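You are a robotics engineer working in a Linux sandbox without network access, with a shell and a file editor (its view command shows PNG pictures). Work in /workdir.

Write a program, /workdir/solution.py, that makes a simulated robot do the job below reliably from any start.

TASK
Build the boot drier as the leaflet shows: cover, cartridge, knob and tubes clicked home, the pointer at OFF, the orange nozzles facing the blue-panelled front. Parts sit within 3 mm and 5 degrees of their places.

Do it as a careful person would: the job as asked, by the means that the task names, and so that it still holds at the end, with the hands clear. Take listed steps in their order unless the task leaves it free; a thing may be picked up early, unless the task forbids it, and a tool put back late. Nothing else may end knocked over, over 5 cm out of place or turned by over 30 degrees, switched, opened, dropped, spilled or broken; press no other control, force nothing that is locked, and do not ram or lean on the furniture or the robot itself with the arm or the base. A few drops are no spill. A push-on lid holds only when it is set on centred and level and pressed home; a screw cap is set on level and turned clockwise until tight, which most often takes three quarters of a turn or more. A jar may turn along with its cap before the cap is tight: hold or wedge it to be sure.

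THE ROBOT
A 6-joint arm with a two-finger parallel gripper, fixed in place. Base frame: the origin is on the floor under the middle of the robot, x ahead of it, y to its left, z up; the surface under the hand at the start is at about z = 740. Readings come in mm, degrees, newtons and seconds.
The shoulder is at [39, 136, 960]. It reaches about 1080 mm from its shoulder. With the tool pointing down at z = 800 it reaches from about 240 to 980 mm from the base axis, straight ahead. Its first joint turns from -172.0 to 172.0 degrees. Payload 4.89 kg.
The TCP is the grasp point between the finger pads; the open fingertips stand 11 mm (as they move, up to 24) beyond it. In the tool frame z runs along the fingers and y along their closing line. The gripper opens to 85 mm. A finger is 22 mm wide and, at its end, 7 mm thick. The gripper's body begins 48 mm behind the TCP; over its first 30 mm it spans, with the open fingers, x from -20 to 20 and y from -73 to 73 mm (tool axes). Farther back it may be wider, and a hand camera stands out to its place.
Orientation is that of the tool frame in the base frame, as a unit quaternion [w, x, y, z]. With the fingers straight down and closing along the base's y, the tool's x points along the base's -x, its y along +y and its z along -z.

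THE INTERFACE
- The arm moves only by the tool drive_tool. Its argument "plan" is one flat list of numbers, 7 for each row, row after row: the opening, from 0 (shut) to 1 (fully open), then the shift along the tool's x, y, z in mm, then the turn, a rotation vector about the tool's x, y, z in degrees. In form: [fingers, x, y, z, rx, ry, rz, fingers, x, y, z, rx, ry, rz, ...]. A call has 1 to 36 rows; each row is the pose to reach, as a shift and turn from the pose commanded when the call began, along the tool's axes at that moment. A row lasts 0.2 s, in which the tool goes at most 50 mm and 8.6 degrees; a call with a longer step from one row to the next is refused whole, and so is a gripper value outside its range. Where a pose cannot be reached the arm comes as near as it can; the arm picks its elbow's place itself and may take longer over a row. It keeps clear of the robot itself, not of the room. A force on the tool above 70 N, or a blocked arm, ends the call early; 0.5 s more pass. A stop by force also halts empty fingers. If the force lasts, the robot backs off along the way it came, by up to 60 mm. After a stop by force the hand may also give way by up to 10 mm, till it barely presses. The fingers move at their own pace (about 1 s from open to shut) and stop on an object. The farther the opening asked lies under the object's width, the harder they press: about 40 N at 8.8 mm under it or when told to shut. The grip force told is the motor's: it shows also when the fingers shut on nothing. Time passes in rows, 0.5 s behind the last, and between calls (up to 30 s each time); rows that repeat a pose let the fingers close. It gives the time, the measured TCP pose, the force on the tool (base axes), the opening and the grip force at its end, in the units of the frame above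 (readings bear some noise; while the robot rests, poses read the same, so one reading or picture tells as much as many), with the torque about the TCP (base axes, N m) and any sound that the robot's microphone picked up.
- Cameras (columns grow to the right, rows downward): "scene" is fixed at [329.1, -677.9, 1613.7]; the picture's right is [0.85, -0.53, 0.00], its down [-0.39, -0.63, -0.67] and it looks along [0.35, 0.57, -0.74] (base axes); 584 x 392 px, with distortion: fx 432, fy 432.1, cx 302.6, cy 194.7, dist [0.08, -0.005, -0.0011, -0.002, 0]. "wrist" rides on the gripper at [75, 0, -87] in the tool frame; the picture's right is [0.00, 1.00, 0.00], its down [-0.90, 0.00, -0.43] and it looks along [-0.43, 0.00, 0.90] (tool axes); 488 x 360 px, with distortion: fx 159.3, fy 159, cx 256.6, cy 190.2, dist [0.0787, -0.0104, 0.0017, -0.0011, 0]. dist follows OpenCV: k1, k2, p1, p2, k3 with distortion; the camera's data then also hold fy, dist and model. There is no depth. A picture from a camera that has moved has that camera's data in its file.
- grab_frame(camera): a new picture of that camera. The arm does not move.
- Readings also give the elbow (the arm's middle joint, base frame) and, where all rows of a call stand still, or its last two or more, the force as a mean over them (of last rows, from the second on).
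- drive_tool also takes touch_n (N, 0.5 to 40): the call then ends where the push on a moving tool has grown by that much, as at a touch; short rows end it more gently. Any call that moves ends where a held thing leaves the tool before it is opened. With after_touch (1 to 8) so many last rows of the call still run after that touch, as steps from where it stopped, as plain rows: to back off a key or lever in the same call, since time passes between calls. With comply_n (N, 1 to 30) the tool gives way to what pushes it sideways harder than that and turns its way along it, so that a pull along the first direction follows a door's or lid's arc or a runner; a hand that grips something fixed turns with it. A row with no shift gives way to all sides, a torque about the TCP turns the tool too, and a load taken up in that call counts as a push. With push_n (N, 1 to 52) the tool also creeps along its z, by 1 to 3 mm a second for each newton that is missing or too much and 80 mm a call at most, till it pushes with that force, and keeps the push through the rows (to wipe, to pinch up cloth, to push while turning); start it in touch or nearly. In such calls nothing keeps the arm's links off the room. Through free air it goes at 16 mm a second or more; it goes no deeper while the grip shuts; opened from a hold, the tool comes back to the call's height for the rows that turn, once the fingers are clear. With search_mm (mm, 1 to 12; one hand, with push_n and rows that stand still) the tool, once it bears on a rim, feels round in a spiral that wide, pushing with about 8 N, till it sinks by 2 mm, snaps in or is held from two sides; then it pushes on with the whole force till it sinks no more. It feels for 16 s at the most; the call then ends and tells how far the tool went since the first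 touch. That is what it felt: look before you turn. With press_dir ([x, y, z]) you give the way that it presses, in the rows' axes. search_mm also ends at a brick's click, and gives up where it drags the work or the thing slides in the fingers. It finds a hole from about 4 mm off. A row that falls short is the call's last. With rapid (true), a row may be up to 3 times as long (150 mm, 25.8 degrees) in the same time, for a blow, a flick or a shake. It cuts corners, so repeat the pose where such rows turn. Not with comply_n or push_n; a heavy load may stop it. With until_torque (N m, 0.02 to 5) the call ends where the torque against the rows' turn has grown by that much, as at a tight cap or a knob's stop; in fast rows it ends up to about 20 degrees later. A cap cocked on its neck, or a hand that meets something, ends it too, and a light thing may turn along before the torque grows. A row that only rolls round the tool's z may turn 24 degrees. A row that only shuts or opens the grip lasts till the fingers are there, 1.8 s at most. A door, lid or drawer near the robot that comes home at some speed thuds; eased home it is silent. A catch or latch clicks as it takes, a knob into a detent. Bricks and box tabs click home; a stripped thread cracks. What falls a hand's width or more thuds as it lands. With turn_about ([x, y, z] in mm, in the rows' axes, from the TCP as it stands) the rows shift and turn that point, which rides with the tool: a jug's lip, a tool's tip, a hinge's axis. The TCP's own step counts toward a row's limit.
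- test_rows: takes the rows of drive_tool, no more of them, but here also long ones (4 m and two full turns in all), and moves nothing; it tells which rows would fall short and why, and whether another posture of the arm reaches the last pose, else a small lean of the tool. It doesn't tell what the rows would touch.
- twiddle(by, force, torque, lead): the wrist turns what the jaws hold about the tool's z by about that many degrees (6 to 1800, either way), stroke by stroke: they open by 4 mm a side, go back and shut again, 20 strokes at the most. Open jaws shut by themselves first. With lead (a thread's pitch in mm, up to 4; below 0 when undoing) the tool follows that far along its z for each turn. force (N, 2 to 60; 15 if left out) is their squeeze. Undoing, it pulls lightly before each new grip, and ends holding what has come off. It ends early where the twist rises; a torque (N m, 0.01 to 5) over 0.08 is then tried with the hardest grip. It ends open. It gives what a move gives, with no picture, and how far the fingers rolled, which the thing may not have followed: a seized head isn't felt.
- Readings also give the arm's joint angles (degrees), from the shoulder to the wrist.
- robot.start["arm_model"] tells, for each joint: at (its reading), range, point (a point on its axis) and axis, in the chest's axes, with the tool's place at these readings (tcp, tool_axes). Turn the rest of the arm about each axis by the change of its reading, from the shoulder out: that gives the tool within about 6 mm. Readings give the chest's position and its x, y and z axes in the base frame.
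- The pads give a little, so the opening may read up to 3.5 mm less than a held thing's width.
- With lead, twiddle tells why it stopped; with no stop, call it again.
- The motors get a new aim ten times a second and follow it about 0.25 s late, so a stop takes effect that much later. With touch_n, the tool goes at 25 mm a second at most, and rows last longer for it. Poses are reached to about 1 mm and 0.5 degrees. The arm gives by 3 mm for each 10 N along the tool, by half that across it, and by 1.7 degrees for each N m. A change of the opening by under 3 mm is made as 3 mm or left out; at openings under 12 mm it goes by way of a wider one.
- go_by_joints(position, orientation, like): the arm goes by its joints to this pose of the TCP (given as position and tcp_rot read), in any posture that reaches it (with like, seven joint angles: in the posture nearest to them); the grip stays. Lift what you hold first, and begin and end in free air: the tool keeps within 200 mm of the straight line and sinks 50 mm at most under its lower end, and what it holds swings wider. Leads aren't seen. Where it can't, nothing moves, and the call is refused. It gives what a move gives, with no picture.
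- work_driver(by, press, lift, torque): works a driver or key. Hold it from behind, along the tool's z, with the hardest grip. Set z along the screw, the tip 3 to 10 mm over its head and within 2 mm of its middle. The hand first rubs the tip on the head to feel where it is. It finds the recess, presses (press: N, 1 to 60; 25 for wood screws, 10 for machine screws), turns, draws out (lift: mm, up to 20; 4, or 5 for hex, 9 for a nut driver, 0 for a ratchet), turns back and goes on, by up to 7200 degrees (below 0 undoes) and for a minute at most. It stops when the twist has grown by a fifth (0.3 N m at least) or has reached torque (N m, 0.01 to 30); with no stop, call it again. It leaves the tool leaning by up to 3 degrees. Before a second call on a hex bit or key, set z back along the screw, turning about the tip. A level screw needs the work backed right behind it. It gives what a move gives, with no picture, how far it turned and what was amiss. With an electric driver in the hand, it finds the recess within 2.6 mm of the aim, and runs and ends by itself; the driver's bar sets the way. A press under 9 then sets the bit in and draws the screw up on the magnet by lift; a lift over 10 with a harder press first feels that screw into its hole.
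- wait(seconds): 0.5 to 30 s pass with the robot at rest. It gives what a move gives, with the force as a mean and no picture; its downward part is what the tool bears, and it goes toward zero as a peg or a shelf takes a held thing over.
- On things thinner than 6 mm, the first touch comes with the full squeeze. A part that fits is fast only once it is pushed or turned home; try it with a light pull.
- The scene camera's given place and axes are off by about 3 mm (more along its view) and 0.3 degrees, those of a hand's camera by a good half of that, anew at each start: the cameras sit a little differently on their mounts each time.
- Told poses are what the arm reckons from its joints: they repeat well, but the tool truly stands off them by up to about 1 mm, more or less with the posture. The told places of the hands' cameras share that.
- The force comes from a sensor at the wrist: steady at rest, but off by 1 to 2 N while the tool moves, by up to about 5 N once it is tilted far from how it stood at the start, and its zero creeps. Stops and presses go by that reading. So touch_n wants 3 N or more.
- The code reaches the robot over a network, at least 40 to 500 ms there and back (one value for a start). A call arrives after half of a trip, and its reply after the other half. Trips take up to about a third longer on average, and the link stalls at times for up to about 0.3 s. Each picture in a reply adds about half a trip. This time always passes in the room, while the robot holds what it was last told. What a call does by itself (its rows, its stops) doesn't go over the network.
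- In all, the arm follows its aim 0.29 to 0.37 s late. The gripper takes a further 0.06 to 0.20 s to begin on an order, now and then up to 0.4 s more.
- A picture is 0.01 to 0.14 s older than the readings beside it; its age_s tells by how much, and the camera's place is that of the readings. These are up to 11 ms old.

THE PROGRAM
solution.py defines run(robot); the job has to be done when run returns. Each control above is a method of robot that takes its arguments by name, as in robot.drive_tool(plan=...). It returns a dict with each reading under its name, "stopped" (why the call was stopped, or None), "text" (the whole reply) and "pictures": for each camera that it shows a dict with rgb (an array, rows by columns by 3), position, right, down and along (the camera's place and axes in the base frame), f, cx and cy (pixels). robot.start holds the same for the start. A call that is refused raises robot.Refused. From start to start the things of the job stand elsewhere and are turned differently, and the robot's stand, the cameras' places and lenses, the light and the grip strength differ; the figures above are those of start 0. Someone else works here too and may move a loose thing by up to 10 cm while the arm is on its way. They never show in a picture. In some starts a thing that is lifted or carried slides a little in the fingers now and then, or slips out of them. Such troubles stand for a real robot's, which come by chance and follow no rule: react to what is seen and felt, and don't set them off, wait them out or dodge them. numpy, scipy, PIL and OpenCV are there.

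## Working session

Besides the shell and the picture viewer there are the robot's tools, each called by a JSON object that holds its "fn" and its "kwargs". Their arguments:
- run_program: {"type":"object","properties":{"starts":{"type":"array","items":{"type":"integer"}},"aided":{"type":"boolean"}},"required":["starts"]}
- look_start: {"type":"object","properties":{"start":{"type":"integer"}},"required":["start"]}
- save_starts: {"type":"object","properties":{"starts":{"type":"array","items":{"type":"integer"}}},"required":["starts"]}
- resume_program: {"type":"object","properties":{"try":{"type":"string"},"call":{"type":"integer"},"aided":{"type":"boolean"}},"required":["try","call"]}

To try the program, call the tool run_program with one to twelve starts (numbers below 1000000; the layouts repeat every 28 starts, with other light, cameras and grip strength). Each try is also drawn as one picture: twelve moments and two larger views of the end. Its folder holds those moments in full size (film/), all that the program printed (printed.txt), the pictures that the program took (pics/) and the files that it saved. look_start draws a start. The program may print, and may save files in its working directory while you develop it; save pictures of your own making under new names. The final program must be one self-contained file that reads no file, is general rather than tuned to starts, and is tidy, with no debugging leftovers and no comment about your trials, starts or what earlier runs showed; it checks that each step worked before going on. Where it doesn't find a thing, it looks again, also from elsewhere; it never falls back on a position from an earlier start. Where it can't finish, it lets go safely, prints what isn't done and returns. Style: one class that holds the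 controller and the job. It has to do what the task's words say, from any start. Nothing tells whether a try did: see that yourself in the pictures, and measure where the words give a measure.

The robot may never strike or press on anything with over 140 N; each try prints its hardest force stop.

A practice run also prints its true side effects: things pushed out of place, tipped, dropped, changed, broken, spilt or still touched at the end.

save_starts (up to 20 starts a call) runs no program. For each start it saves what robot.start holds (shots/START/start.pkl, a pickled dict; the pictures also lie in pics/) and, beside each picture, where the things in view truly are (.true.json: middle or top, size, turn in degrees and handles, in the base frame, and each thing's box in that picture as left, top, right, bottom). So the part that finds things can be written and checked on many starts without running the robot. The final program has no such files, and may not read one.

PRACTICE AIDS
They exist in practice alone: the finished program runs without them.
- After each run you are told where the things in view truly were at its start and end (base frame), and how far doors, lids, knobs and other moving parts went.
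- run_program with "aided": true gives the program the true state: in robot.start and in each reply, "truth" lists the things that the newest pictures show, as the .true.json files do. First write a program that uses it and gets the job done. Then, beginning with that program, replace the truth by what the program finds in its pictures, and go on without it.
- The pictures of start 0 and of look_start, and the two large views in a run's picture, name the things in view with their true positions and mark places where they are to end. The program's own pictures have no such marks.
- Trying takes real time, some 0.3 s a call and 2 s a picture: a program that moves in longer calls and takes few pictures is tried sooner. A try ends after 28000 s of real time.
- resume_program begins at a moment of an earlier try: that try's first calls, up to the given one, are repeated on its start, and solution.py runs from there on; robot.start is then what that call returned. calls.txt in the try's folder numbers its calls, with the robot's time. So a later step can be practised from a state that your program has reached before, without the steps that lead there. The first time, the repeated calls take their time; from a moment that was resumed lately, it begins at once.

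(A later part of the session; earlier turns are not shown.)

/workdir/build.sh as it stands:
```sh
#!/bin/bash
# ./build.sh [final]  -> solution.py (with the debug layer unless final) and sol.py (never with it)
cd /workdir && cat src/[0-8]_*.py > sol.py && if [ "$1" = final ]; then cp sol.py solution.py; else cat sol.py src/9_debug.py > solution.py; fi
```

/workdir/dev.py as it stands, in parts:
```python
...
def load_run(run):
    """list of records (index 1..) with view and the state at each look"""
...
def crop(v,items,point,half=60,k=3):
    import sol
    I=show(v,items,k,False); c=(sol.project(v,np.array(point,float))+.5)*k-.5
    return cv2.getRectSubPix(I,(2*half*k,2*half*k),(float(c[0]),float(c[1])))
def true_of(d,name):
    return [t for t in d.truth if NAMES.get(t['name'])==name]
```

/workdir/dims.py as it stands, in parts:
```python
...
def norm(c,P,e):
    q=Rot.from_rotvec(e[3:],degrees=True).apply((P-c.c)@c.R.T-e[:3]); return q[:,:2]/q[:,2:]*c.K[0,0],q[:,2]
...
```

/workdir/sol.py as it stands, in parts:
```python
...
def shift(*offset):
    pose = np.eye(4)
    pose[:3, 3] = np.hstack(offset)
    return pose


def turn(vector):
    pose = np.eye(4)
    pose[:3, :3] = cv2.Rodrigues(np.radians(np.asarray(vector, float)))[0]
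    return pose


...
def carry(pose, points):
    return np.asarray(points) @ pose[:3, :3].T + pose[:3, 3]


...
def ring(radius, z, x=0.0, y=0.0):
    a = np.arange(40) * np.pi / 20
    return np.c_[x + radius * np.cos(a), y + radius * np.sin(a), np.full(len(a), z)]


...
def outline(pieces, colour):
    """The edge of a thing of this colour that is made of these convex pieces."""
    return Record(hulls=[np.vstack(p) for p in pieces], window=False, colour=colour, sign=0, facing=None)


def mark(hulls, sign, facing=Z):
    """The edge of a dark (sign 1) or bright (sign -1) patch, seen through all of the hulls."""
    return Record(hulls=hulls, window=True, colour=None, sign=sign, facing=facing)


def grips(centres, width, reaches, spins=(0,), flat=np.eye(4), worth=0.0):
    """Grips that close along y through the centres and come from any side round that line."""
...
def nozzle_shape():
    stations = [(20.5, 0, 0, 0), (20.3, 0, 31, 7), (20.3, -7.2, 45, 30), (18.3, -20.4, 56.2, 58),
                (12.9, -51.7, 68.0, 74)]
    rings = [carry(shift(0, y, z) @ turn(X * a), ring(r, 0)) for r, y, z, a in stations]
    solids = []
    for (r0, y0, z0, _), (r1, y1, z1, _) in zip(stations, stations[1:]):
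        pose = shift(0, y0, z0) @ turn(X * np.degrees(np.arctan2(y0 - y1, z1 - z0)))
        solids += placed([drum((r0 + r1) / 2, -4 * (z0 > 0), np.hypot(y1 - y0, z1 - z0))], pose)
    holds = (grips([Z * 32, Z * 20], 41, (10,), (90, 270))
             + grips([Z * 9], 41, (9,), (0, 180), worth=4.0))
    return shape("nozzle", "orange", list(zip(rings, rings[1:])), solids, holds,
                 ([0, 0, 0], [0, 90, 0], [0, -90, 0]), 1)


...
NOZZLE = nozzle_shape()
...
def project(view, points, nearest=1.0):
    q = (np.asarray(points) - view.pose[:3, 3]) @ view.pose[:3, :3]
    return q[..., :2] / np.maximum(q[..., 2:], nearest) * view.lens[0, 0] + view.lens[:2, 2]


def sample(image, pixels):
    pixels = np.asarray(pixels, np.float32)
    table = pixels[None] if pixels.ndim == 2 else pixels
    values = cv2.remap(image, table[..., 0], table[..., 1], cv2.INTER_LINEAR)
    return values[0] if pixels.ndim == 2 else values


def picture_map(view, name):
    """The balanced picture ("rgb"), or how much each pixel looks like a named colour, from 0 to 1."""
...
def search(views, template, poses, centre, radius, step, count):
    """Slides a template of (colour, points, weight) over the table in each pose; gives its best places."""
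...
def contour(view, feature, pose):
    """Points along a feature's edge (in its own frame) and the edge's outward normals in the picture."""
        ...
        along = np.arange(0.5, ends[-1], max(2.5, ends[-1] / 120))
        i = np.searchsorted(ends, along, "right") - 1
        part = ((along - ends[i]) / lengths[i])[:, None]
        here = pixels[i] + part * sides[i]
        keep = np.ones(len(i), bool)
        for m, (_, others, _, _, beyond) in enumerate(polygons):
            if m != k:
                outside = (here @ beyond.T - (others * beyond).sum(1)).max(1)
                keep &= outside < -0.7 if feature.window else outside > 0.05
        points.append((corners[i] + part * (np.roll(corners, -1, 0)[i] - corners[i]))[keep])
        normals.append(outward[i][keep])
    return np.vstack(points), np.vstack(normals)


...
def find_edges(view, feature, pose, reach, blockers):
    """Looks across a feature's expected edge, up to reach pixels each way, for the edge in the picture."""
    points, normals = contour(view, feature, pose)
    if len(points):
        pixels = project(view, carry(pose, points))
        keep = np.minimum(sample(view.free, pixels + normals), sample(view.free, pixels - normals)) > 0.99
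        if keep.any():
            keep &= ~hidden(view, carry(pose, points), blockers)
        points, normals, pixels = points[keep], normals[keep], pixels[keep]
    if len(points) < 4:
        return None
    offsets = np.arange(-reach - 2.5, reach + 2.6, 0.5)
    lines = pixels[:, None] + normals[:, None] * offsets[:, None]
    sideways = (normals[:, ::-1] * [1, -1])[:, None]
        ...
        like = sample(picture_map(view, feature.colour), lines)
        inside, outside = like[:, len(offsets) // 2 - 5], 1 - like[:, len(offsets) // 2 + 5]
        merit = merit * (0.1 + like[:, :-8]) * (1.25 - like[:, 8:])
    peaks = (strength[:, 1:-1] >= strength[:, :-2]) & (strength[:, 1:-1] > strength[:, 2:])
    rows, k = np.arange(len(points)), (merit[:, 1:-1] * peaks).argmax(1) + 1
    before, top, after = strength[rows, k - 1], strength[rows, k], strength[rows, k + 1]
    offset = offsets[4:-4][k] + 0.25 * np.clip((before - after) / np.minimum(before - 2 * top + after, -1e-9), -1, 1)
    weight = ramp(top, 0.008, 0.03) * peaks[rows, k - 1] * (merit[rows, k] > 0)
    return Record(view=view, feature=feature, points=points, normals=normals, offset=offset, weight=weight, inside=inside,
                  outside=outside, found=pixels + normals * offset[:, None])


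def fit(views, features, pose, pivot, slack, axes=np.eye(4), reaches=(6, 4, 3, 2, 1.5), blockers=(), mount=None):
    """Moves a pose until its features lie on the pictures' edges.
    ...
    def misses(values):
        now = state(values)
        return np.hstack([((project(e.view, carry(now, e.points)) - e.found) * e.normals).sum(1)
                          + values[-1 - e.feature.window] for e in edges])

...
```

```bash
cd /workdir && cat > lg.sh <<'EOF'
#!/bin/bash
# lg.sh run from to [pattern]  (times)
awk -v a=${2:-0} -v b=${3:-99999} '$1+0>=a && $1+0<=b' runs/$1/log.txt | grep -E "${4:-.}" | sed 's/^ *//; s/, /,/g; s/   */ /g; s/stopped stopped/stopped/; s/; the commanded.*//; s/ (stopped in row \([0-9]*\): the force on the tool changed.*/ touch row \1/' | cut -c1-${W:-190}
EOF
chmod +x lg.sh; ./lg.sh 014_start0 613 900 'unit p|TROUBLE|STEP|held|lower|push'; echo; ./lg.sh 014_start1 0 620 'held|TROUBLE|STEP|stock|heard|seat|stopped'
```

```text
613.2 c268 unit p51 [0.45] moved [-0.4,1.2,0.6] 0.4 err [0.3,0.7,0.7] yaw 0.2 tilt 0.1/0
613.2 c268 STEP 10 cap
661.0 c283 held p53 [0.67,0.12,0.15,0.69,0.09,0.65] w 40.7 change [-1.3,-0.1,1.6] [0.1,-4.7,-0.5] err [-0.2,1.2,-0.4] yaw 19.7 tilt 4.7/0
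661.0 c283 unit p53 [0.61] moved [0.7,-0.4,-0.7] -0.51 err [1.0,0.3,0.0] yaw -0.3 tilt 0.1/0
662.4 c285 held p54 [0.65,0.44,0.58,0.66,0.05,0.33] w 40.7 change [0.3,-0.0,-1.1] [-0.1,-0.7,0.1] err [-0.3,1.0,0.3] yaw 19.5 tilt 0.8/5
662.4 c285 unit p54 [0.64] moved [-0.1,-0.4,-0.4] -0.07 err [1.0,-0.1,-0.3] yaw -0.4 tilt 0.1/0
667.3 c287 lower aside 0.3 above 23.5 tilt 0.3 twist 0.0 lean 14 -> aside 0.3 above 5.5 tilt 0.2 twist 0.0 lean 15 [1.0,-0.1,0.4]
679.8 c288 stopped in row 6: it sank and bears again,or is held from two sides
680.9 c289 push 10 ['search_mm'] aside 1.9 above 0.9 tilt 1.3 twist 0.0 lean 16 [0.9,-0.6,0.5] w 40.7
684.5 c292 unit p55 [0.6] moved [-0.2,-0.2,-0.3] 0.04 err [0.7,-0.3,-0.7] yaw -0.4 tilt 0.1/0
684.5 c292 STEP 11 cap
723.9 c304 held p57 [0.56,0.19,0.28,0.53,0.1,0.37] w 40.7 change [-0.4,-0.0,0.4] [0.1,-2.5,0.1] err [-0.5,0.6,0.1] yaw 94.5 tilt 2.7/0
723.9 c304 unit p57 [0.46] moved [0.1,-0.2,0.0] 0.07 err [0.8,-0.5,-0.7] yaw -0.3 tilt 0.1/0
725.2 c306 held p58 [0.64,0.45,0.6,0.62,0.08,0.34] w 40.7 change [0.1,0.1,0.0] [-0.1,-0.1,0.1] err [0.4,0.1,0.1] yaw 94.5 tilt 0.4/3
741.2 c315 unit p58 [0.37] moved [-0.1,0.6,0.6] -0.03 err [0.7,0.1,-0.0] yaw -0.3 tilt 0.0/0
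741.2 c315 TROUBLE the blower unit was not where it had been
741.2 c315 STEP 11 cap
749.9 c319 held p62 [0.62,0.44,0.58,0.61,0.09,0.35] w 40.7 change [0.0,0.0,0.0] [-0.0,-0.3,0.0] err [0.3,0.6,-0.3] yaw 94.8 tilt 0.3/3
765.9 c328 unit p62 [0.38] moved [-0.0,-0.1,0.0] 0.03 err [0.7,0.1,-0.0] yaw -0.3 tilt 0.0/0
765.9 c328 TROUBLE the blower unit was not where it had been
765.9 c328 STEP 11 cap
774.6 c332 held p66 [0.63,0.44,0.6,0.62,0.11,0.31] w 40.7 change [-0.1,-0.0,-0.6] [-0.0,-0.3,0.0] err [0.1,0.4,0.9] yaw 94.6 tilt 0.4/3
790.6 c341 unit p66 [0.35] moved [-0.0,0.2,0.0] -0.02 err [0.6,0.2,-0.0] yaw -0.3 tilt 0.0/0
790.6 c341 TROUBLE the blower unit was not where it had been
790.6 c341 STEP 11 cap
799.3 c345 held p70 [0.61,0.48,0.58,0.59,0.11,0.15] w 40.7 change [0.2,0.0,0.3] [-0.0,0.4,0.2] err [0.0,0.4,0.6] yaw 94.7 tilt 0.6/4
799.3 c345 unit p70 [0.4] moved [-0.2,-0.2,0.0] -0.12 err [0.4,0.0,-0.0] yaw -0.4 tilt 0.0/0
804.3 c347 lower aside 0.1 above 23.9 tilt 0.3 twist 0.0 lean 7 -> aside 0.2 above 1.2 tilt 0.3 twist 0.0 lean 7 [0.6,0.0,1.1]
807.9 c350 unit p71 [0.65] moved [-0.2,0.1,0.1] 0.3 err [0.2,0.1,0.1] yaw -0.1 tilt 0.0/0

48.9 c26 stock [('long tube',[805.0,-392.0,822.0],0),('long tube',[414.0,-825.0,822.0],0),('short tube',[466.0,-772.0,792.0],0),('short tube',[753.0,-444.0,792.0],0),('nozzle',[353.0,-760.0,
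48.9 c26 STEP 0 filter
115.0 c39 held p13 [0.79,0.16,0.59,0.77,0.35,0.48] w 72.0 change [-0.2,0.2,-2.6] [-1.1,-1.8,0.7] err [0.9,0.9,3.9] yaw -0.3 tilt 1.9/0
125.3 c42 stopped in row 6: it sank and bears again,or is held from two sides
130.2 c46 seat p14 [0.91,0.91] aside 0.4 above -0.7 tilt 0.5 twist 0.5 err [0.4,-1.3,-0.4] yaw -179.9 tilt 0.5/0
130.2 c46 STEP 1 cover
164.5 c58 held p16 [0.74,0.38,0.74,0.73,0.38,0.42] w 58.0 change [-0.3,-0.8,0.1] [0.0,-0.0,0.0] err [0.7,-1.1,0.7] yaw 179.6 tilt 0.4/0
172.0 c61 heard snap
177.4 c65 seat p17 [0.79] aside 0.2 above -0.0 tilt 0.5 twist -0.0 CLICKED err [0.6,-1.3,0.4] yaw -0.4 tilt 0.5/0
177.4 c65 STEP 2 cartridge
204.4 c72 TROUBLE a move was cut short touch row 9
204.4 c72 STEP 2 cartridge
215.8 c79 stock [('cartridge',[355.0,-680.0,764.0],87)]
260.8 c91 held p23 [0.76,0.26,0.73,0.79,0.15,0.8] w 27.6 change [-2.2,-0.1,3.2] [0.1,-1.9,0.7] err [1.4,-2.8,-1.6] yaw -168.8 tilt 85.1/86
268.9 c96 STEP 2 cartridge
303.8 c107 held p26 [0.76,0.32,0.68,0.79,0.21,0.76] w 31.6 change [0.7,0.1,1.3] [-0.1,-1.0,1.7] err [0.5,-2.2,0.2] yaw -163.2 tilt 1.9/2
317.7 c111 stopped in row 6: it sank and bears again,or is held from two sides
321.0 c113 heard snap
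326.6 c117 seat p27 [0.48] aside 0.6 above -0.3 tilt 0.2 twist 0.0 CLICKED err [0.6,-1.3,0.0] yaw 167.1 tilt 0.2/2
326.6 c117 STEP 3 knob
354.6 c126 heard thud
354.6 c126 stopped in row 7: the held thing left the tool
356.4 c127 TROUBLE the knob slipped out of the fingers
356.4 c127 STEP 3 knob
364.2 c133 stock [('knob',[396.0,-675.0,765.0],84)]
364.2 c133 TROUBLE there is no room to take the knob
364.2 c133 STEP 3 knob
378.6 c139 stock [('knob',[395.0,-674.0,766.0],81)]
426.6 c151 held p36 [0.68,0.35,0.64,0.16,0.54,0.15] w 36.0 change [0.9,0.3,0.8] [3.2,2.3,-0.3] err [0.9,-0.1,-1.0] yaw 6.8 tilt 2.3/4
434.7 c156 STEP 3 knob
466.3 c168 held p39 [0.79,0.22,0.38,0.73,0.09,0.64] w 35.6 change [-1.3,0.2,-0.5] [-0.2,-2.2,1.3] err [0.8,-0.7,-0.6] yaw -2.6 tilt 2.1/2
479.4 c175 seat p40 [0.88,0.88] aside 0.1 above 0.1 tilt 0.1 twist 0.6 err [0.4,-0.8,-0.9] yaw -0.8 tilt 0.1/0
488.5 c179 heard snap
493.9 c183 seat p41 [0.85] aside 0.2 above -0.1 tilt 0.1 twist 0.3 CLICKED err [0.5,-0.6,-0.1] yaw -1.1 tilt 0.1/0
493.9 c183 STEP 4 long tube
524.5 c195 held p43 [0.63,0.64,0.31,0.57,0.24,0.12] w 37.9 change [0.3,0.1,0.9] [0.9,2.3,-0.5] err [-0.2,1.6,-0.5] yaw 137.0 tilt 2.2/0
526.4 c197 held p44 [0.57,0.33,0.26,0.58,0.19,0.13] w 37.9 change [-0.5,0.3,0.3] [-0.1,-0.7,0.3] err [0.4,-0.5,-0.2] yaw 137.2 tilt 0.7/2
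539.1 c200 stopped in row 6: it sank and bears again,or is held from two sides
542.5 c202 heard snap
548.0 c206 seat p45 [0.59] aside 0.1 above 0.0 tilt 0.3 twist 0.0 CLICKED err [0.2,-0.8,0.9] yaw 19.6 tilt 0.3/0
548.0 c206 STEP 5 long tube
576.7 c217 held p47 [0.61,0.34,0.3,0.6,0.17,0.15] w 37.9 change [-1.3,0.3,2.2] [-0.1,0.5,-0.4] err [0.2,-2.1,-1.3] yaw 152.1 tilt 0.4/0
590.1 c224 seat p48 [0.61,0.61] aside 0.1 above 1.1 tilt 0.1 twist 0.0 err [0.2,-0.7,0.8] yaw -13.5 tilt 0.1/0
599.8 c228 heard snap
601.4 c229 stopped in row 2: the held thing left the tool
608.9 c234 seat p49 [0.64] aside 0.6 above -0.0 tilt 0.4 twist 0.0 CLICKED err [0.2,-1.0,0.5] yaw -11.7 tilt 0.4/0
608.9 c234 STEP 6 nozzle
```

View /workdir/runs/014_start1/film.png

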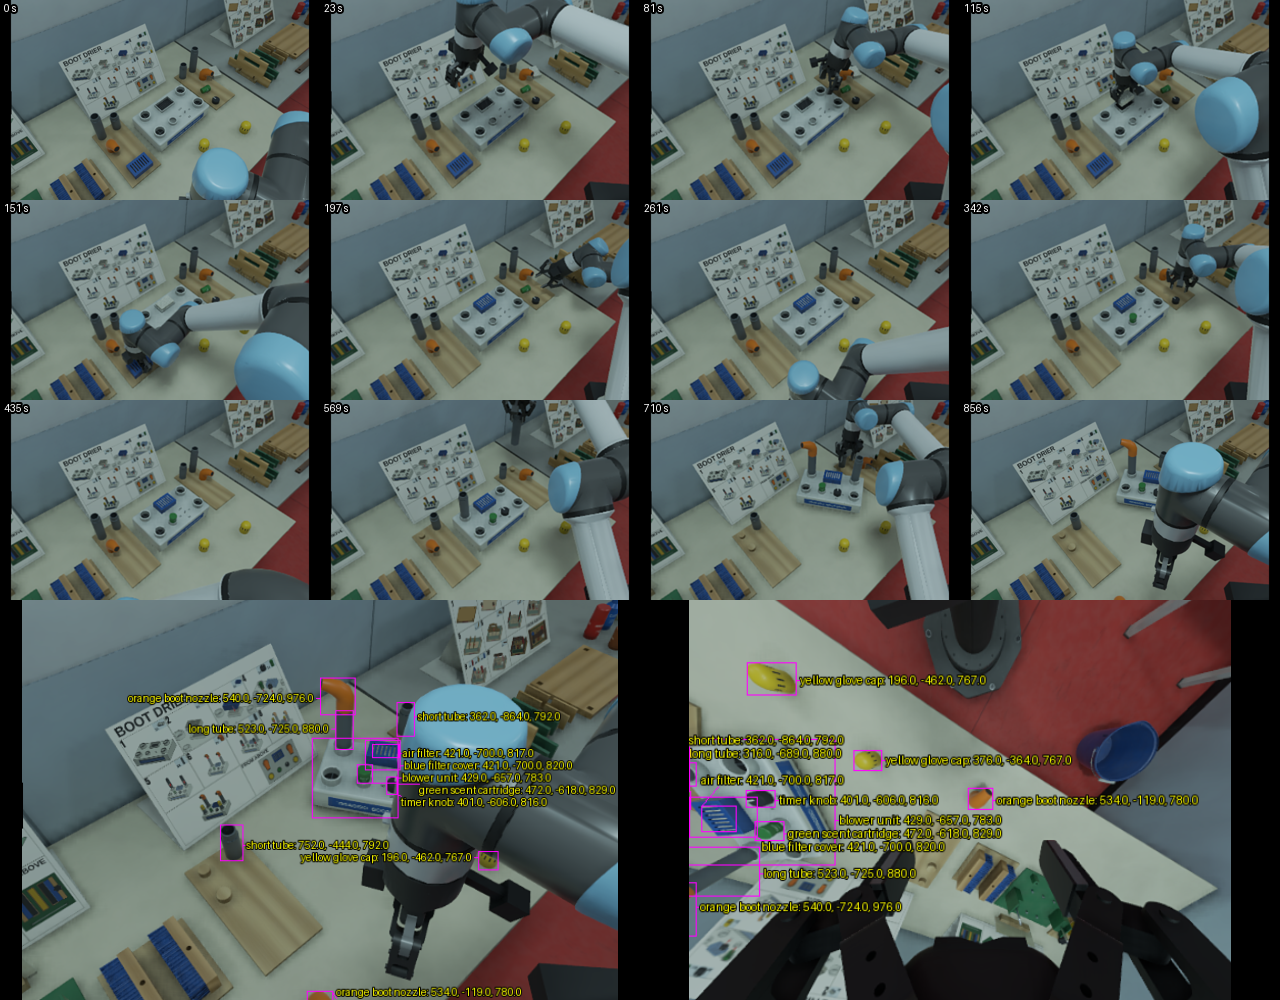

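```bash
cd /workdir && ./lg.sh 014_start1 608 800 | head -40; echo; ./lg.sh 014_start18 0 2000 'held|TROUBLE|STEP|stock|heard|seat|stopped|lower|push' | sed -n '/STEP 5/,$p' | head -16
```

```text
608.9 c234 unit p49 [0.58] moved [0.1,-0.3,-0.1] 0.02 err [0.0,-0.7,0.5] yaw -0.5 tilt 0.0/0
608.9 c234 seat p49 [0.64] aside 0.6 above -0.0 tilt 0.4 twist 0.0 CLICKED err [0.2,-1.0,0.5] yaw -11.7 tilt 0.4/0
608.9 c234 STEP 6 nozzle
608.9 c234 plan nozzle tcp [-0.0,-0.0,45.1] w41 lean 5 effort 2 joints [-35.0,51.0,67.0,3.0,-4.0,17.0] direct 0.1s
620.6 c237 inspect p50 nozzle [0.46,0.2,0.34,0.15] moved [0.0,0.0,0.0] err [-3.1,-6.9,1.1] yaw 27.7 tilt 5.0/0
620.6 c237 TROUBLE the nozzle is not where it was
620.6 c237 STEP 6 nozzle
633.1 c245 stock [('nozzle',[741.0,-327.0,789.0],0)]
633.1 c245 plan nozzle tcp [-0.0,-0.0,45.1] w41 lean 0 effort 1 joints [-36.0,49.0,71.0,0.0,0.0,-10.0] direct 0.1s
643.0 c248 inspect p54 nozzle [0.63,0.44,0.58,0.52] moved [-0.1,-0.5,-0.0] err [-0.6,-1.4,0.5] yaw -2.8 tilt 0.0/0
660.0 c256 held p55 [0.17,0.28,0.11,0.17,0.1,0.17] w 40.7 change [0.0,-0.0,0.0] [-0.0,0.0,0.0] err [1.8,0.1,1.0] yaw -3.4 tilt 0.5/1
660.0 c256 unit p55 [0.66] moved [-0.4,-0.1,0.0] 0.19 err [-0.4,-0.8,0.5] yaw -0.3 tilt 0.0/0
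665.8 c258 lower aside 0.2 above 24.0 tilt 0.3 twist -0.1 lean 0 -> aside 0.6 above 0.9 tilt 0.1 twist -0.1 lean 0 [2.3,-0.1,1.3]
669.9 c261 unit p56 [0.61] moved [-0.1,0.1,0.1] 0.07 err [-0.5,-0.6,0.6] yaw -0.3 tilt 0.0/0
669.9 c261 seat p56 [0.35,0.34] aside 1.1 above -0.6 tilt 0.3 twist 4.5 err [0.4,-0.9,0.3] yaw 1.2 tilt 0.3/0
669.9 c261 TROUBLE the nozzle does not stand in its seat
669.9 c261 STEP 6 nozzle
688.7 c272 stock []
688.7 c272 plan nozzle tcp [-0.0,-0.0,45.1] w41 lean 9 effort 2 joints [-79.0,63.0,43.0,9.0,4.0,12.0] direct 0.1s
696.7 c274 stopped in row 12: the force on the tool passed its limit at 91 N (the readings are from a
698.6 c275 TROUBLE a move was cut short (stopped in row 12: the force on the tool passed its limit at 91 N (the readings are from after the stop)
698.6 c275 STEP 6 nozzle
698.6 c275 plan nozzle tcp [-0.0,-0.0,45.1] w41 lean 9 effort 2 joints [-79.0,63.0,43.0,9.0,4.0,12.0] direct 0.1s
710.1 c278 inspect p60 nozzle [0.46,0.29,0.34,0.0] moved [0.0,0.0,0.0] err [109.0,91.6,0.0] yaw -21.7 tilt 9.4/0
710.1 c278 TROUBLE the nozzle is not where it was
710.1 c278 STEP 6 nozzle
721.9 c286 stock [('nozzle',[244.0,-853.0,789.0],0)]
721.9 c286 plan nozzle tcp [-0.0,-0.0,45.1] w41 lean 0 effort 16 joints [-86.0,68.0,34.0,0.0,-0.0,41.0] direct 0.1s
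732.1 c289 inspect p64 nozzle [0.6,0.38,0.54,0.62] moved [-0.1,-0.9,-0.0] err [-0.0,-1.5,0.6] yaw -0.7 tilt 0.0/0
751.0 c297 held p65 [0.38,0.35,0.14,0.41,0.14,0.13] w 40.7 change [-0.3,-0.1,0.1] [-0.1,-3.9,-1.2] err [1.5,-1.8,-0.7] yaw 0.7 tilt 4.1/0
770.0 c308 unit p65 [0.17] moved [-86.5,-156.7,0.0] -55.13 err [0.9,-0.8,0.4] yaw 0.3 tilt 0.0/0
770.0 c308 TROUBLE the blower unit was not where it had been
770.0 c308 STEP 6 nozzle
777.3 c312 held p69 [0.47,0.47,0.33,0.18,0.13,0.14] w 40.7 change [-0.2,0.1,-2.4] [0.0,1.2,-0.6] err [0.6,-1.8,2.2] yaw -1.3 tilt 1.3/4
790.1 c320 unit p69 [0.23] moved [0.3,-0.5,-0.0] -0.09 err [0.2,-0.3,0.4] yaw 0.2 tilt 0.0/0
790.1 c320 TROUBLE the blower unit was not where it had been
790.1 c320 STEP 6 nozzle
798.4 c324 TROUBLE a move was cut short touch row 1
798.4 c324 STEP 6 nozzle

408.4 c153 STEP 5 long tube
442.6 c164 held p34 [0.5,0.53,0.32,0.44,0.12,0.13] w 37.6 change [-1.2,0.6,2.3] [0.7,2.0,-0.1] err [1.0,0.8,-0.4] yaw 81.6 tilt 2.3/0
444.9 c166 held p35 [0.43,0.18,0.3,0.43,0.12,0.14] w 37.6 change [0.5,0.4,-0.4] [-0.2,1.8,0.4] err [0.5,3.4,-0.7] yaw 81.4 tilt 1.9/2
447.4 c168 held p36 [0.39,0.3,0.24,0.4,0.11,0.17] w 37.6 change [-0.7,-0.2,1.4] [-0.3,-1.0,0.1] err [0.9,0.8,-1.0] yaw 81.0 tilt 1.1/4
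454.3 c171 lower aside 0.2 above 26.4 tilt 0.1 twist 0.0 lean 3 -> aside 0.1 above 16.8 tilt 0.1 twist 0.0 lean 3 [0.4,0.0,0.8]
473.6 c173 push 10 ['search_mm'] aside 3.2 above 16.3 tilt 0.3 twist 0.0 lean 3 [-0.2,-1.0,3.2] w 36.8
477.6 c175 push 28 ['comply_n'] aside 3.2 above 16.0 tilt 0.5 twist 0.0 lean 3 [1.6,-1.9,7.6] w 36.8
482.5 c178 seat p37 [0.05,0.14] aside 0.5 above 17.3 tilt 0.4 twist 0.0 err [-94.1,-40.2,106.0] yaw -21.1 tilt 0.3/122
482.5 c178 TROUBLE the long tube does not stand in its seat
482.5 c178 STEP 5 long tube
495.4 c185 stock []
532.0 c203 stock []
532.0 c203 TROUBLE no long tube is to be seen
532.0 c203 STEP 5 long tube
570.3 c220 stock []
570.3 c220 TROUBLE no long tube is to be seen
```

```bash
cd /workdir && for r in 18 3 22; do ./lg.sh 014_start$r 0 410 'held' | cut -d' ' -f3,4,11-; echo; done; ./lg.sh 014_start3 170 260 | head -12; ./lg.sh 014_start22 170 260 | head -14
```

```text
held p13 err [1.1,-0.8,-2.3] yaw -0.5 tilt 1.7/0
held p16 err [0.8,-0.6,0.6] yaw -0.3 tilt 0.8/0
held p19 err [0.6,-1.4,-1.5] yaw 83.1 tilt 2.4/0
stopped in again,or is held from two sides
held p23 err [1.0,-0.9,-0.8] yaw -5.5 tilt 2.8/1
held p24 err [1.2,-0.9,-1.5] yaw -4.9 tilt 0.3/3
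held p30 err [-0.3,-0.1,-1.3] yaw 101.5 tilt 2.2/0
held p31 err [-0.1,-0.1,-2.3] yaw 102.0 tilt 0.5/2

held p13 err [1.2,0.9,-1.0] yaw -179.4 tilt 5.5/1
held p14 err [2.1,-0.1,-0.7] yaw -179.3 tilt 4.7/5
held p15 err [1.5,0.1,-2.8] yaw -179.7 tilt 1.8/1
held p18 err [1.1,-0.1,-0.7] yaw -0.3 tilt 0.4/0

held p13 err [0.4,0.8,-2.8] yaw -0.7 tilt 2.3/0
held p16 err [0.1,0.4,0.7] yaw -0.5 tilt 1.3/0

175.9 c73 inspect p20 cartridge [0.66,0.48,0.66,0.55,0.42,0.52,0.58] moved [1.7,-0.0,-0.0] err [2.7,0.8,-0.5] yaw -178.4 tilt 87.0/87
182.7 c76 TROUBLE a move was cut short touch row 10
182.7 c76 STEP 2 cartridge
192.9 c83 stock [('cartridge',[660.0,-528.0,763.0],87)]
192.9 c83 plan cartridge tcp [-11.0,-6.4,50.0] w32 lean 44 effort 22 joints [-65.0,61.0,59.0,18.0,41.0,-19.0] direct 1.7s
206.9 c86 inspect p24 cartridge [0.61,0.4,0.61,0.47,0.37,0.42,0.56] moved [0.9,-0.9,0.0] err [2.1,-0.2,-0.5] yaw 106.8 tilt 87.0/87
213.4 c89 TROUBLE a move was cut short touch row 9
213.4 c89 STEP 2 cartridge
223.1 c96 stock [('cartridge',[661.0,-529.0,763.0],87)]
223.1 c96 plan cartridge tcp [-11.0,-6.4,50.0] w32 lean 44 effort 21 joints [-65.0,61.0,58.0,18.0,41.0,-19.0] direct 1.5s
236.3 c99 inspect p28 cartridge [0.62,0.42,0.61,0.52,0.37,0.46,0.51] moved [1.2,-0.1,0.0] err [2.9,0.3,-0.5] yaw 107.1 tilt 87.0/87
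242.8 c102 TROUBLE a move was cut short touch row 9
170.1 c68 unit p17 [0.88] moved [0.1,-0.3,0.1] 0.02 err [-0.1,-0.1,0.9] yaw 0.3 tilt 0.0/0
170.1 c68 seat p17 [0.82] aside 0.3 above -0.2 tilt 0.1 twist 0.1 CLICKED err [1.6,-0.0,0.7] yaw -179.6 tilt 0.1/0
170.1 c68 STEP 2 cartridge
170.1 c68 plan cartridge tcp [12.1,7.0,48.1] w32 lean 39 effort 22 joints [7.0,49.0,77.0,23.0,32.0,1.0] direct 6.1s
192.0 c73 inspect p18 cartridge [0.54,0.37,0.53,0.42,0.33,0.44,0.45] moved [0.6,0.7,-0.0] err [0.0,0.7,0.9] yaw 1.3 tilt 87.0/87
199.4 c76 TROUBLE a move was cut short touch row 10
199.4 c76 STEP 2 cartridge
208.9 c83 stock [('cartridge',[651.0,344.0,764.0],87)]
208.9 c83 plan cartridge tcp [-12.1,-7.0,48.1] w32 lean 39 effort 19 joints [6.0,49.0,77.0,23.0,32.0,1.0] direct 1.5s
222.8 c86 inspect p22 cartridge [0.56,0.3,0.52,0.4,0.31,0.39,0.4] moved [0.0,0.0,0.0] err [-0.4,0.2,0.9] yaw 106.7 tilt 87.0/87
222.8 c86 TROUBLE the cartridge is not where it was
222.8 c86 STEP 2 cartridge
232.6 c93 stock [('cartridge',[651.0,344.0,764.0],87)]
232.6 c93 plan cartridge tcp [-12.1,-7.0,48.1] w32 lean 39 effort 20 joints [6.0,49.0,77.0,24.0,32.0,2.0] direct 1.4s
```

```bash
cd /workdir && cat mont.py && cat > t18.py <<'EOF'
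from sol import *; from dev import *
import sys
g=load_run(sys.argv[1]); out=[]
for i in map(int,sys.argv[2:]):
    d=g(i); p=d.tool@d.held.in_hand
    out.append(crop(d.view,[(d.held.kind.features,p)],carry(d.tool,[0,0,10]),70,3))
while len(out)%3: out.append(out[0]*0)
cv2.imwrite('tmp/a.png',np.vstack([np.hstack(out[i:i+3]) for i in range(0,len(out),3)]))
EOF
python3 t18.py 014_start0 13 20 25 32 41 53
```

```text
import sys, cv2, numpy as np
def mont(files, cols, out, scale=1.0, gain=None):
    ims=[]
    for f in files:
        im=cv2.imread(f) if isinstance(f,str) else f
        if gain: 
            im=np.clip(im.astype(np.float32)*(200/np.percentile(im,97)),0,255).astype(np.uint8)
        if scale!=1: im=cv2.resize(im,None,fx=scale,fy=scale,interpolation=cv2.INTER_CUBIC)
        ims.append(im)
    h=max(i.shape[0] for i in ims); w=max(i.shape[1] for i in ims)
    rows=(len(ims)+cols-1)//cols
    M=np.zeros((rows*h,cols*w,3),np.uint8)
    for k,im in enumerate(ims):
        M[(k//cols)*h:(k//cols)*h+im.shape[0],(k%cols)*w:(k%cols)*w+im.shape[1]]=im
    cv2.imwrite(out,M)
```

View /workdir/tmp/a.png

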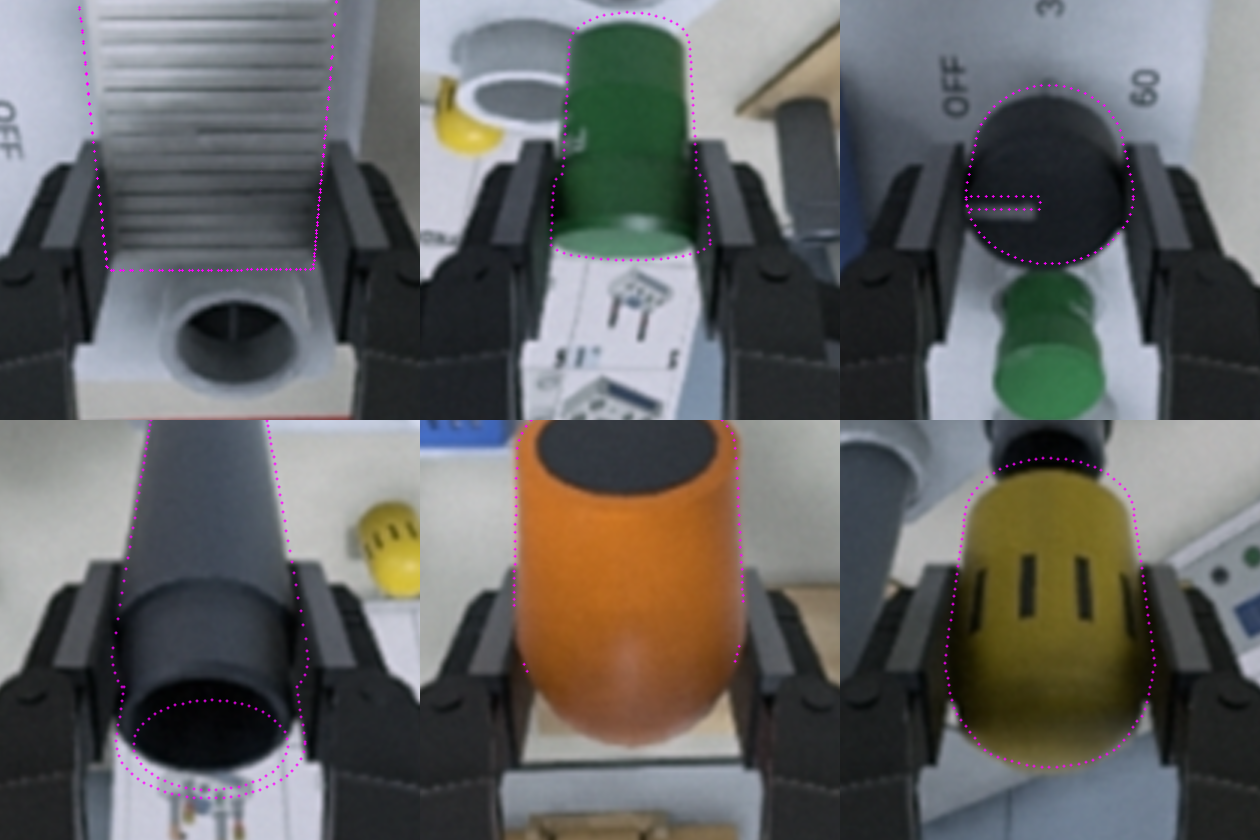

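```bash
cd /workdir && sed -i 's/keep &= outside < -0.7 if feature.window else outside > 0.05/keep \&= outside < -0.7 if feature.window else outside > (0.05 if m < k else -0.05)/' src/2_vision.py && ./build.sh && cat dims.py | head -70 && cat > t19.py <<'EOF'
from sol import *; from dev import *
import sys
out=[]
for run,idx in (('014_start0',(40,41,42,43,47,50,54,63)),('014_start1',(50,54,55,56))):
  g=load_run(run)
  for i in idx:
    d=g(i); items=[]
    T=true_of(d,'nozzle'); P=[shift(t['centre'])@turn(Z*t['yaw'])@shift(0,17.7,-40) for t in T]
    p=min(P,key=lambda p:np.linalg.norm(p[:3,3]-d.tool[:3,3]))
    p=fit([d.view],NOZZLE.features,p,NOZZLE.middle,(1,1,.5,.1,.1,1)).pose
    c=carry(p,NOZZLE.middle); h=int(np.clip(60*200/np.linalg.norm(c-d.view.pose[:3,3]),30,130))
    out.append(cv2.resize(crop(d.view,[(NOZZLE.features,p)],c,h,3),(300,300),interpolation=cv2.INTER_AREA))
cv2.imwrite('tmp/a.png',np.vstack([np.hstack(out[i:i+4]) for i in range(0,len(out),4)]))
EOF
python3 t19.py
```

```text
from lib import *
import glob
from scipy.optimize import least_squares
def ring(r,z,n=48,c=(0,0)):
    a=np.arange(n)*2*np.pi/n
    return np.c_[c[0]+r*np.cos(a),c[1]+r*np.sin(a),np.full(n,z)]
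def rect(a,b,z,c=(0,0)): return np.array([[c[0]+i*a/2,c[1]+j*b/2,z] for i,j in ((-1,-1),(1,-1),(1,1),(-1,1))],float)
def T(x,y,z,yaw): 
    M=np.eye(4); M[:3,:3]=Rot.from_euler('z',yaw,degrees=True).as_matrix(); M[:3,3]=x,y,z; return M
def ap(M,P): return P@M[:3,:3].T+M[:3,3]
def proj(c,P,e):
    q=(P-c.c)@c.R.T
    q=Rot.from_rotvec(e[3:],degrees=True).apply(q-e[:3])
    return cv2.projectPoints(q,np.zeros(3),np.zeros(3),c.K,c.d)[0].reshape(-1,2)
def norm(c,P,e):
    q=Rot.from_rotvec(e[3:],degrees=True).apply((P-c.c)@c.R.T-e[:3]); return q[:,:2]/q[:,2:]*c.K[0,0],q[:,2]
def contour(c,hulls,mode,e,step=2.5):
    H=[]
    for P in hulls:
        q,z=norm(c,P,e)
        if z.min()<30 or abs(q).max()>330: return []
        i=cv2.convexHull(q.astype(np.float32),returnPoints=False)[:,0]
        a=q[i]; d=np.roll(a,-1,0)-a; L=np.linalg.norm(d,axis=1); n=np.c_[d[:,1],-d[:,0]]/np.maximum(L,1e-9)[:,None]
        H.append((i,a,d,L,n))
    out=[]
    for k,(i,a,d,L,n) in enumerate(H):
        cs=np.r_[0,np.cumsum(L)]; s=np.arange(step/2,cs[-1],step); j=np.searchsorted(cs,s,'right')-1; t=(s-cs[j])/L[j]
        q=a[j]+d[j]*t[:,None]; ok=np.ones(len(q),bool)
        for m,(i2,a2,d2,L2,n2) in enumerate(H):
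            if m!=k:
                sd=(q@n2.T-(a2*n2).sum(1)).max(1)
                ok&= sd>0.05 if mode=='u' else sd<-1.0
        out+=[(k,i[jj],np.roll(i,-1)[jj],tt) for jj,tt in zip(j[ok],t[ok])]
    return out
def pts(hulls,S):
    A=np.array([hulls[k][i] for k,i,j,t in S]);B=np.array([hulls[k][j] for k,i,j,t in S]);t=np.array([s[3] for s in S])[:,None]
    return A+(B-A)*t,B-A
def fit(views,model,p0,free,e0=np.zeros(6),fite=False,rs=(5,4,3,2,2,1.5,1.5),name='fit',prior={}):
    p=dict(p0); e=e0.copy(); bias=0
    for r in rs:
        obs=[]
        for vi,(im,c) in enumerate(views):
            f=im.astype(np.float32)
            for fi,(hulls,mode,pol) in enumerate(model(p)):
                S=contour(c,hulls,mode,e)
                if not S: continue
                X,D=pts(hulls,S); u=proj(c,X,e); t=proj(c,X+D*1e-3,e)-u; t/=np.linalg.norm(t,axis=1)[:,None]; n=np.c_[t[:,1],-t[:,0]]
                o=np.arange(-r-1,r+1.01,0.25); Q=u[:,None]+n[:,None]*o[None,:,None]
                V=sum(cv2.remap(f,(Q[...,0]+k*t[:,:1]).astype(np.float32),(Q[...,1]+k*t[:,1:]).astype(np.float32),cv2.INTER_CUBIC) for k in(-1,0,1))/3
                G=V[:,4:]-V[:,:-4]; o=o[2:-2]
                g=np.linalg.norm(G,axis=2) if pol is None else G@np.array(pol)
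                j=g[:,1:-1].argmax(1)+1; ii=np.arange(len(j)); a,b,cc=g[ii,j-1],g[ii,j],g[ii,j+1]
                off=o[j]+0.25*np.clip(0.5*(a-cc)/np.minimum(a-2*b+cc,-1e-6),-1,1)
                ok=(b>5)&(b>=a)&(b>=cc)&(u[:,0]>5)&(u[:,0]<480)&(u[:,1]>5)&((u[:,1]<208)|((abs(u[:,0]-257)<52)&(u[:,1]<290)))
                if ok.sum(): obs.append((vi,fi,[s for s,k in zip(S,ok) if k],(u+n*off[:,None])[ok],n[ok]))
        def res(x):
            q=dict(p); q.update(zip(free,x)); ee=x[len(free):len(free)+6] if fite else e
            M=model(q)
            R=[((proj(views[vi][1],pts(M[fi][0],S)[0],ee)-m)*n).sum(1) for vi,fi,S,m,n in obs]
            R.append([(q[k]-v)/s for k,(v,s) in prior.items()])
            if fite: R.append(ee/[2,2,2,.3,.3,.3])
            return np.concatenate(R)
        x0=np.r_[[p[k] for k in free],e if fite else []]
        s=least_squares(res,x0,loss='cauchy',f_scale=0.15*r+0.1,max_nfev=8)
        p.update(zip(free,s.x)); 
        if fite: e=s.x[len(free):]
    print(name,{k:round(float(p[k]),2) for k in free},e.round(2),'med',np.median(abs(s.fun)).round(2),len(s.fun))
    return p,e
def draw(views,model,p,e,k=4,crop=None):
    out=[]
```

View /workdir/tmp/a.png

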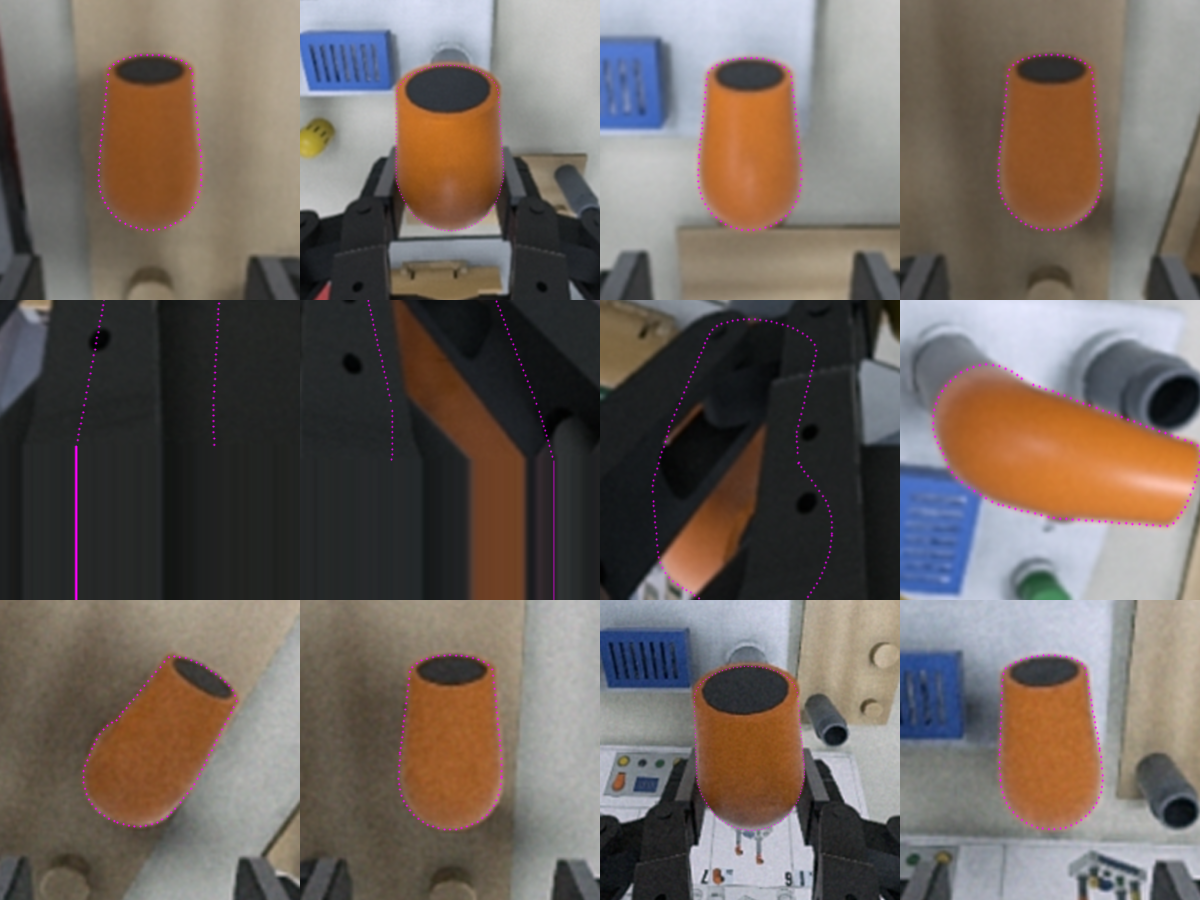

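```bash
cd /workdir && python3 - <<'EOF'
p='src/2_vision.py'; s=open(p).read()
s=s.replace('''    """Looks across a feature's expected edge, up to reach pixels each way, for the edge in the picture."""
    points, normals = contour(view, feature, pose)
    if len(points):
        pixels = project(view, carry(pose, points))
''','''    """Looks across a feature's expected edge, up to reach steps each way, for the edge in the picture.

    A step is a pixel or, close to the camera, as many pixels as cover 0.7 mm.
    """
    points, normals = contour(view, feature, pose)
    if len(points):
        pixels = project(view, carry(pose, points))
        depth = (carry(pose, points) - view.pose[:3, 3]) @ view.pose[:3, 2]
        normals = normals * np.maximum(0.7 * view.lens[0, 0] / depth, 1)[:, None]
''')
s=s.replace('''    return Record(view=view, feature=feature, points=points, normals=normals, offset=offset, weight=weight, inside=inside,
                  outside=outside, found=pixels + normals * offset[:, None])''','''    return Record(view=view, feature=feature, points=points, across=normals / (normals ** 2).sum(1)[:, None],
                  offset=offset, weight=weight, inside=inside, outside=outside, found=pixels + normals * offset[:, None])''')
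s=s.replace("- e.found) * e.normals).sum(1)","- e.found) * e.across).sum(1)")
open(p,'w').write(s)
p='src/1_shapes.py'; s=open(p).read()
s=s.replace('''                 ([0, 0, 0], [0, 90, 0], [0, -90, 0]), 1)''','''                 ([0, 0, 0], [0, 90, 0], [0, -90, 0]), 1, [mark([carry(mouth, ring(10.6, 0))], 1, mouth[:3, 2])])''')
s=s.replace('''    holds = (grips([Z * 32, Z * 20], 41, (10,), (90, 270))''','''    mouth = shift(0, *stations[-1][1:3]) @ turn(X * stations[-1][3])
    holds = (grips([Z * 32, Z * 20], 41, (10,), (90, 270))''')
s=s.replace('''    """The edge of a dark (sign 1) or bright (sign -1) patch, seen through all of the hulls."""''','''    """The edge of a dark (sign 1) or bright (sign -1) patch that faces one way, seen through all of the hulls."""''')
open(p,'w').write(s)
EOF
./build.sh; cat > t20.py <<'EOF'
# refit model dimensions from close looks with truth
from sol import *; from dev import *
import sol,re
from scipy.optimize import least_squares
def looks(run,word):
    return [(int(m.group(1)),l) for l in open(f'runs/{run}/log.txt') for m in [re.search(word+r' p(\d+)',l)] if m]
obs=[]
for run,idx in (('014_start0',(40,41,42,43,44,45,54,55,59,60,61,63,64,65)),('014_start1',(50,51,52,53,54,55,56,57,58,59,64,65))):
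  g=load_run(run)
  for i in idx:
    d=g(i)
    for t in true_of(d,'nozzle'):
        p=shift(t['centre'])@turn(Z*t['yaw'])@shift(0,17.7,-40)
        if np.linalg.norm(p[:3,3]-d.view.pose[:3,3])>330 or t['tilt']>1: continue
        B=[]
        f=fit([d.view],NOZZLE.features,p,NOZZLE.middle,(1,1,.4,.1,.1,.7))
        if f.count>40: obs.append((d.view,p,f.pose)); print(i,round(f.score,2),round(f.marks,2),end=' | ')
print(len(obs))
def model(x):
    st=[(x[0],0,0,0),(x[1],0,x[2],x[3]),(x[4],x[5],x[6],x[7]),(x[8],x[9],x[10],x[11]),(x[12],x[13],x[14],x[15])]
    R=[carry(shift(0,y,z)@turn(X*a),ring(r,0)) for r,y,z,a in st]
    m=shift(0,x[13],x[14])@turn(X*x[15])
    return [outline(list(zip(R,R[1:])),'orange'),mark([carry(m,ring(x[16],0))],1,m[:3,2])]
x0=np.array([20.5,20.3,31,7,20.3,-7.2,45,30,18.3,-20.4,56.2,58,12.9,-51.7,68,74,10.6]); x=x0.copy()
def cost(x):
    F=model(x); return np.mean([fit([v],F,q,NOZZLE.middle,(1,1,.05,.05,.05,.5),reaches=(2,)).score for v,p,q in obs])
best=cost(x); print(best)
for it in range(2):
  for k in range(len(x)):
    st=[.3,.3,2,3,.4,.7,.7,4,.4,.7,.7,4,.3,.6,.6,2,.3][k]
    for sg in (1,-1):
        ok=False
        while True:
            y=x.copy(); y[k]+=sg*st; c=cost(y)
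            if c>best+.001: best,x,ok=c,y,True
            else: break
        if ok: break
  print(round(best,3),x.round(1).tolist())
EOF
timeout 570 python3 t20.py
```

```text
40 0.41 0.54 | 41 0.61 0.55 | 42 0.42 0.52 | 43 0.46 0.46 | 44 0.57 0.49 | 44 0.62 0.0 | 45 0.49 0.5 | 45 0.63 0.0 | 59 0.57 0.0 | 60 0.0 0.0 | 61 0.56 0.15 | 63 0.58 0.0 | 64 0.0 0.0 | 65 0.54 0.13 | 50 0.53 0.56 | 52 0.6 0.58 | 54 0.47 0.54 | 55 0.5 0.52 | 56 0.41 0.45 | 58 0.26 0.0 | 64 0.57 0.51 | 65 0.51 0.48 | 22
0.46989872882433353
0.546 [19.9, 20.0, 31.0, 7.0, 19.9, -6.5, 45.0, 30.0, 17.5, -19.0, 56.2, 54.0, 12.6, -51.7, 68.0, 74.0, 10.6]
0.55 [19.9, 20.0, 31.0, 4.0, 19.9, -6.5, 45.0, 30.0, 17.5, -19.0, 56.2, 54.0, 12.6, -51.7, 67.4, 74.0, 10.9]
```

```bash
cd /workdir && cat > t21.py <<'EOF'
from sol import *; from dev import *
out=[]
for run,idx in (('014_start0',(40,41,42)),('014_start1',(54,55,56))):
  g=load_run(run)
  for i in idx:
    d=g(i)
    P=[shift(t['centre'])@turn(Z*t['yaw'])@shift(0,17.7,-40) for t in true_of(d,'nozzle')]
    p=min(P,key=lambda p:np.linalg.norm(p[:3,3]-d.tool[:3,3]))
    f=fit([d.view],NOZZLE.features,p,NOZZLE.middle,(1,1,.4,.1,.1,.7))
    e=find_edges(d.view,NOZZLE.features[0],f.pose,2,[])
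    print(i,round(f.score,2),'w',e.weight.mean().round(2),'off',np.percentile(e.offset,(10,50,90)).round(1),'in',e.inside.mean().round(2),'out',e.outside.mean().round(2))
    c=project(d.view,carry(p,NOZZLE.middle)); M=picture_map(d.view,'orange')
    I=cv2.resize((M*255).astype(np.uint8),None,fx=2,fy=2); I=cv2.cvtColor(I,cv2.COLOR_GRAY2BGR)
    for u in e.found: cv2.circle(I,tuple(np.round(u*2+.5).astype(int)),1,(0,0,255),-1)
    out.append(cv2.getRectSubPix(I,(220,300),(float(c[0]*2),float(c[1]*2))))
    r,gg,b=np.log(sample(picture_map(d.view,'rgb'),c[None]))[0]; print('  hue',round(r-gg,2),round(b-gg,2))
cv2.imwrite('tmp/a.png',np.hstack(out))
EOF
python3 t21.py
```

```text
40 0.41 w 0.96 off [-1.8 -1.1  0. ] in 0.32 out 1.0
  hue 0.54 -0.87
41 0.61 w 1.0 off [-1.9 -0.3  0.3] in 0.27 out 1.0
  hue 0.56 -1.05
42 0.42 w 1.0 off [-1.5 -0.8  0. ] in 0.19 out 1.0
  hue 0.53 -0.76
54 0.47 w 0.98 off [-1.4 -0.8  0.3] in 0.38 out 1.0
  hue 0.55 -0.87
55 0.5 w 1.0 off [-1.9 -0.5  1.1] in 0.16 out 1.0
  hue 0.56 -0.98
56 0.41 w 1.0 off [-1.3 -0.9  0.4] in 0.14 out 1.0
  hue 0.51 -0.81
```

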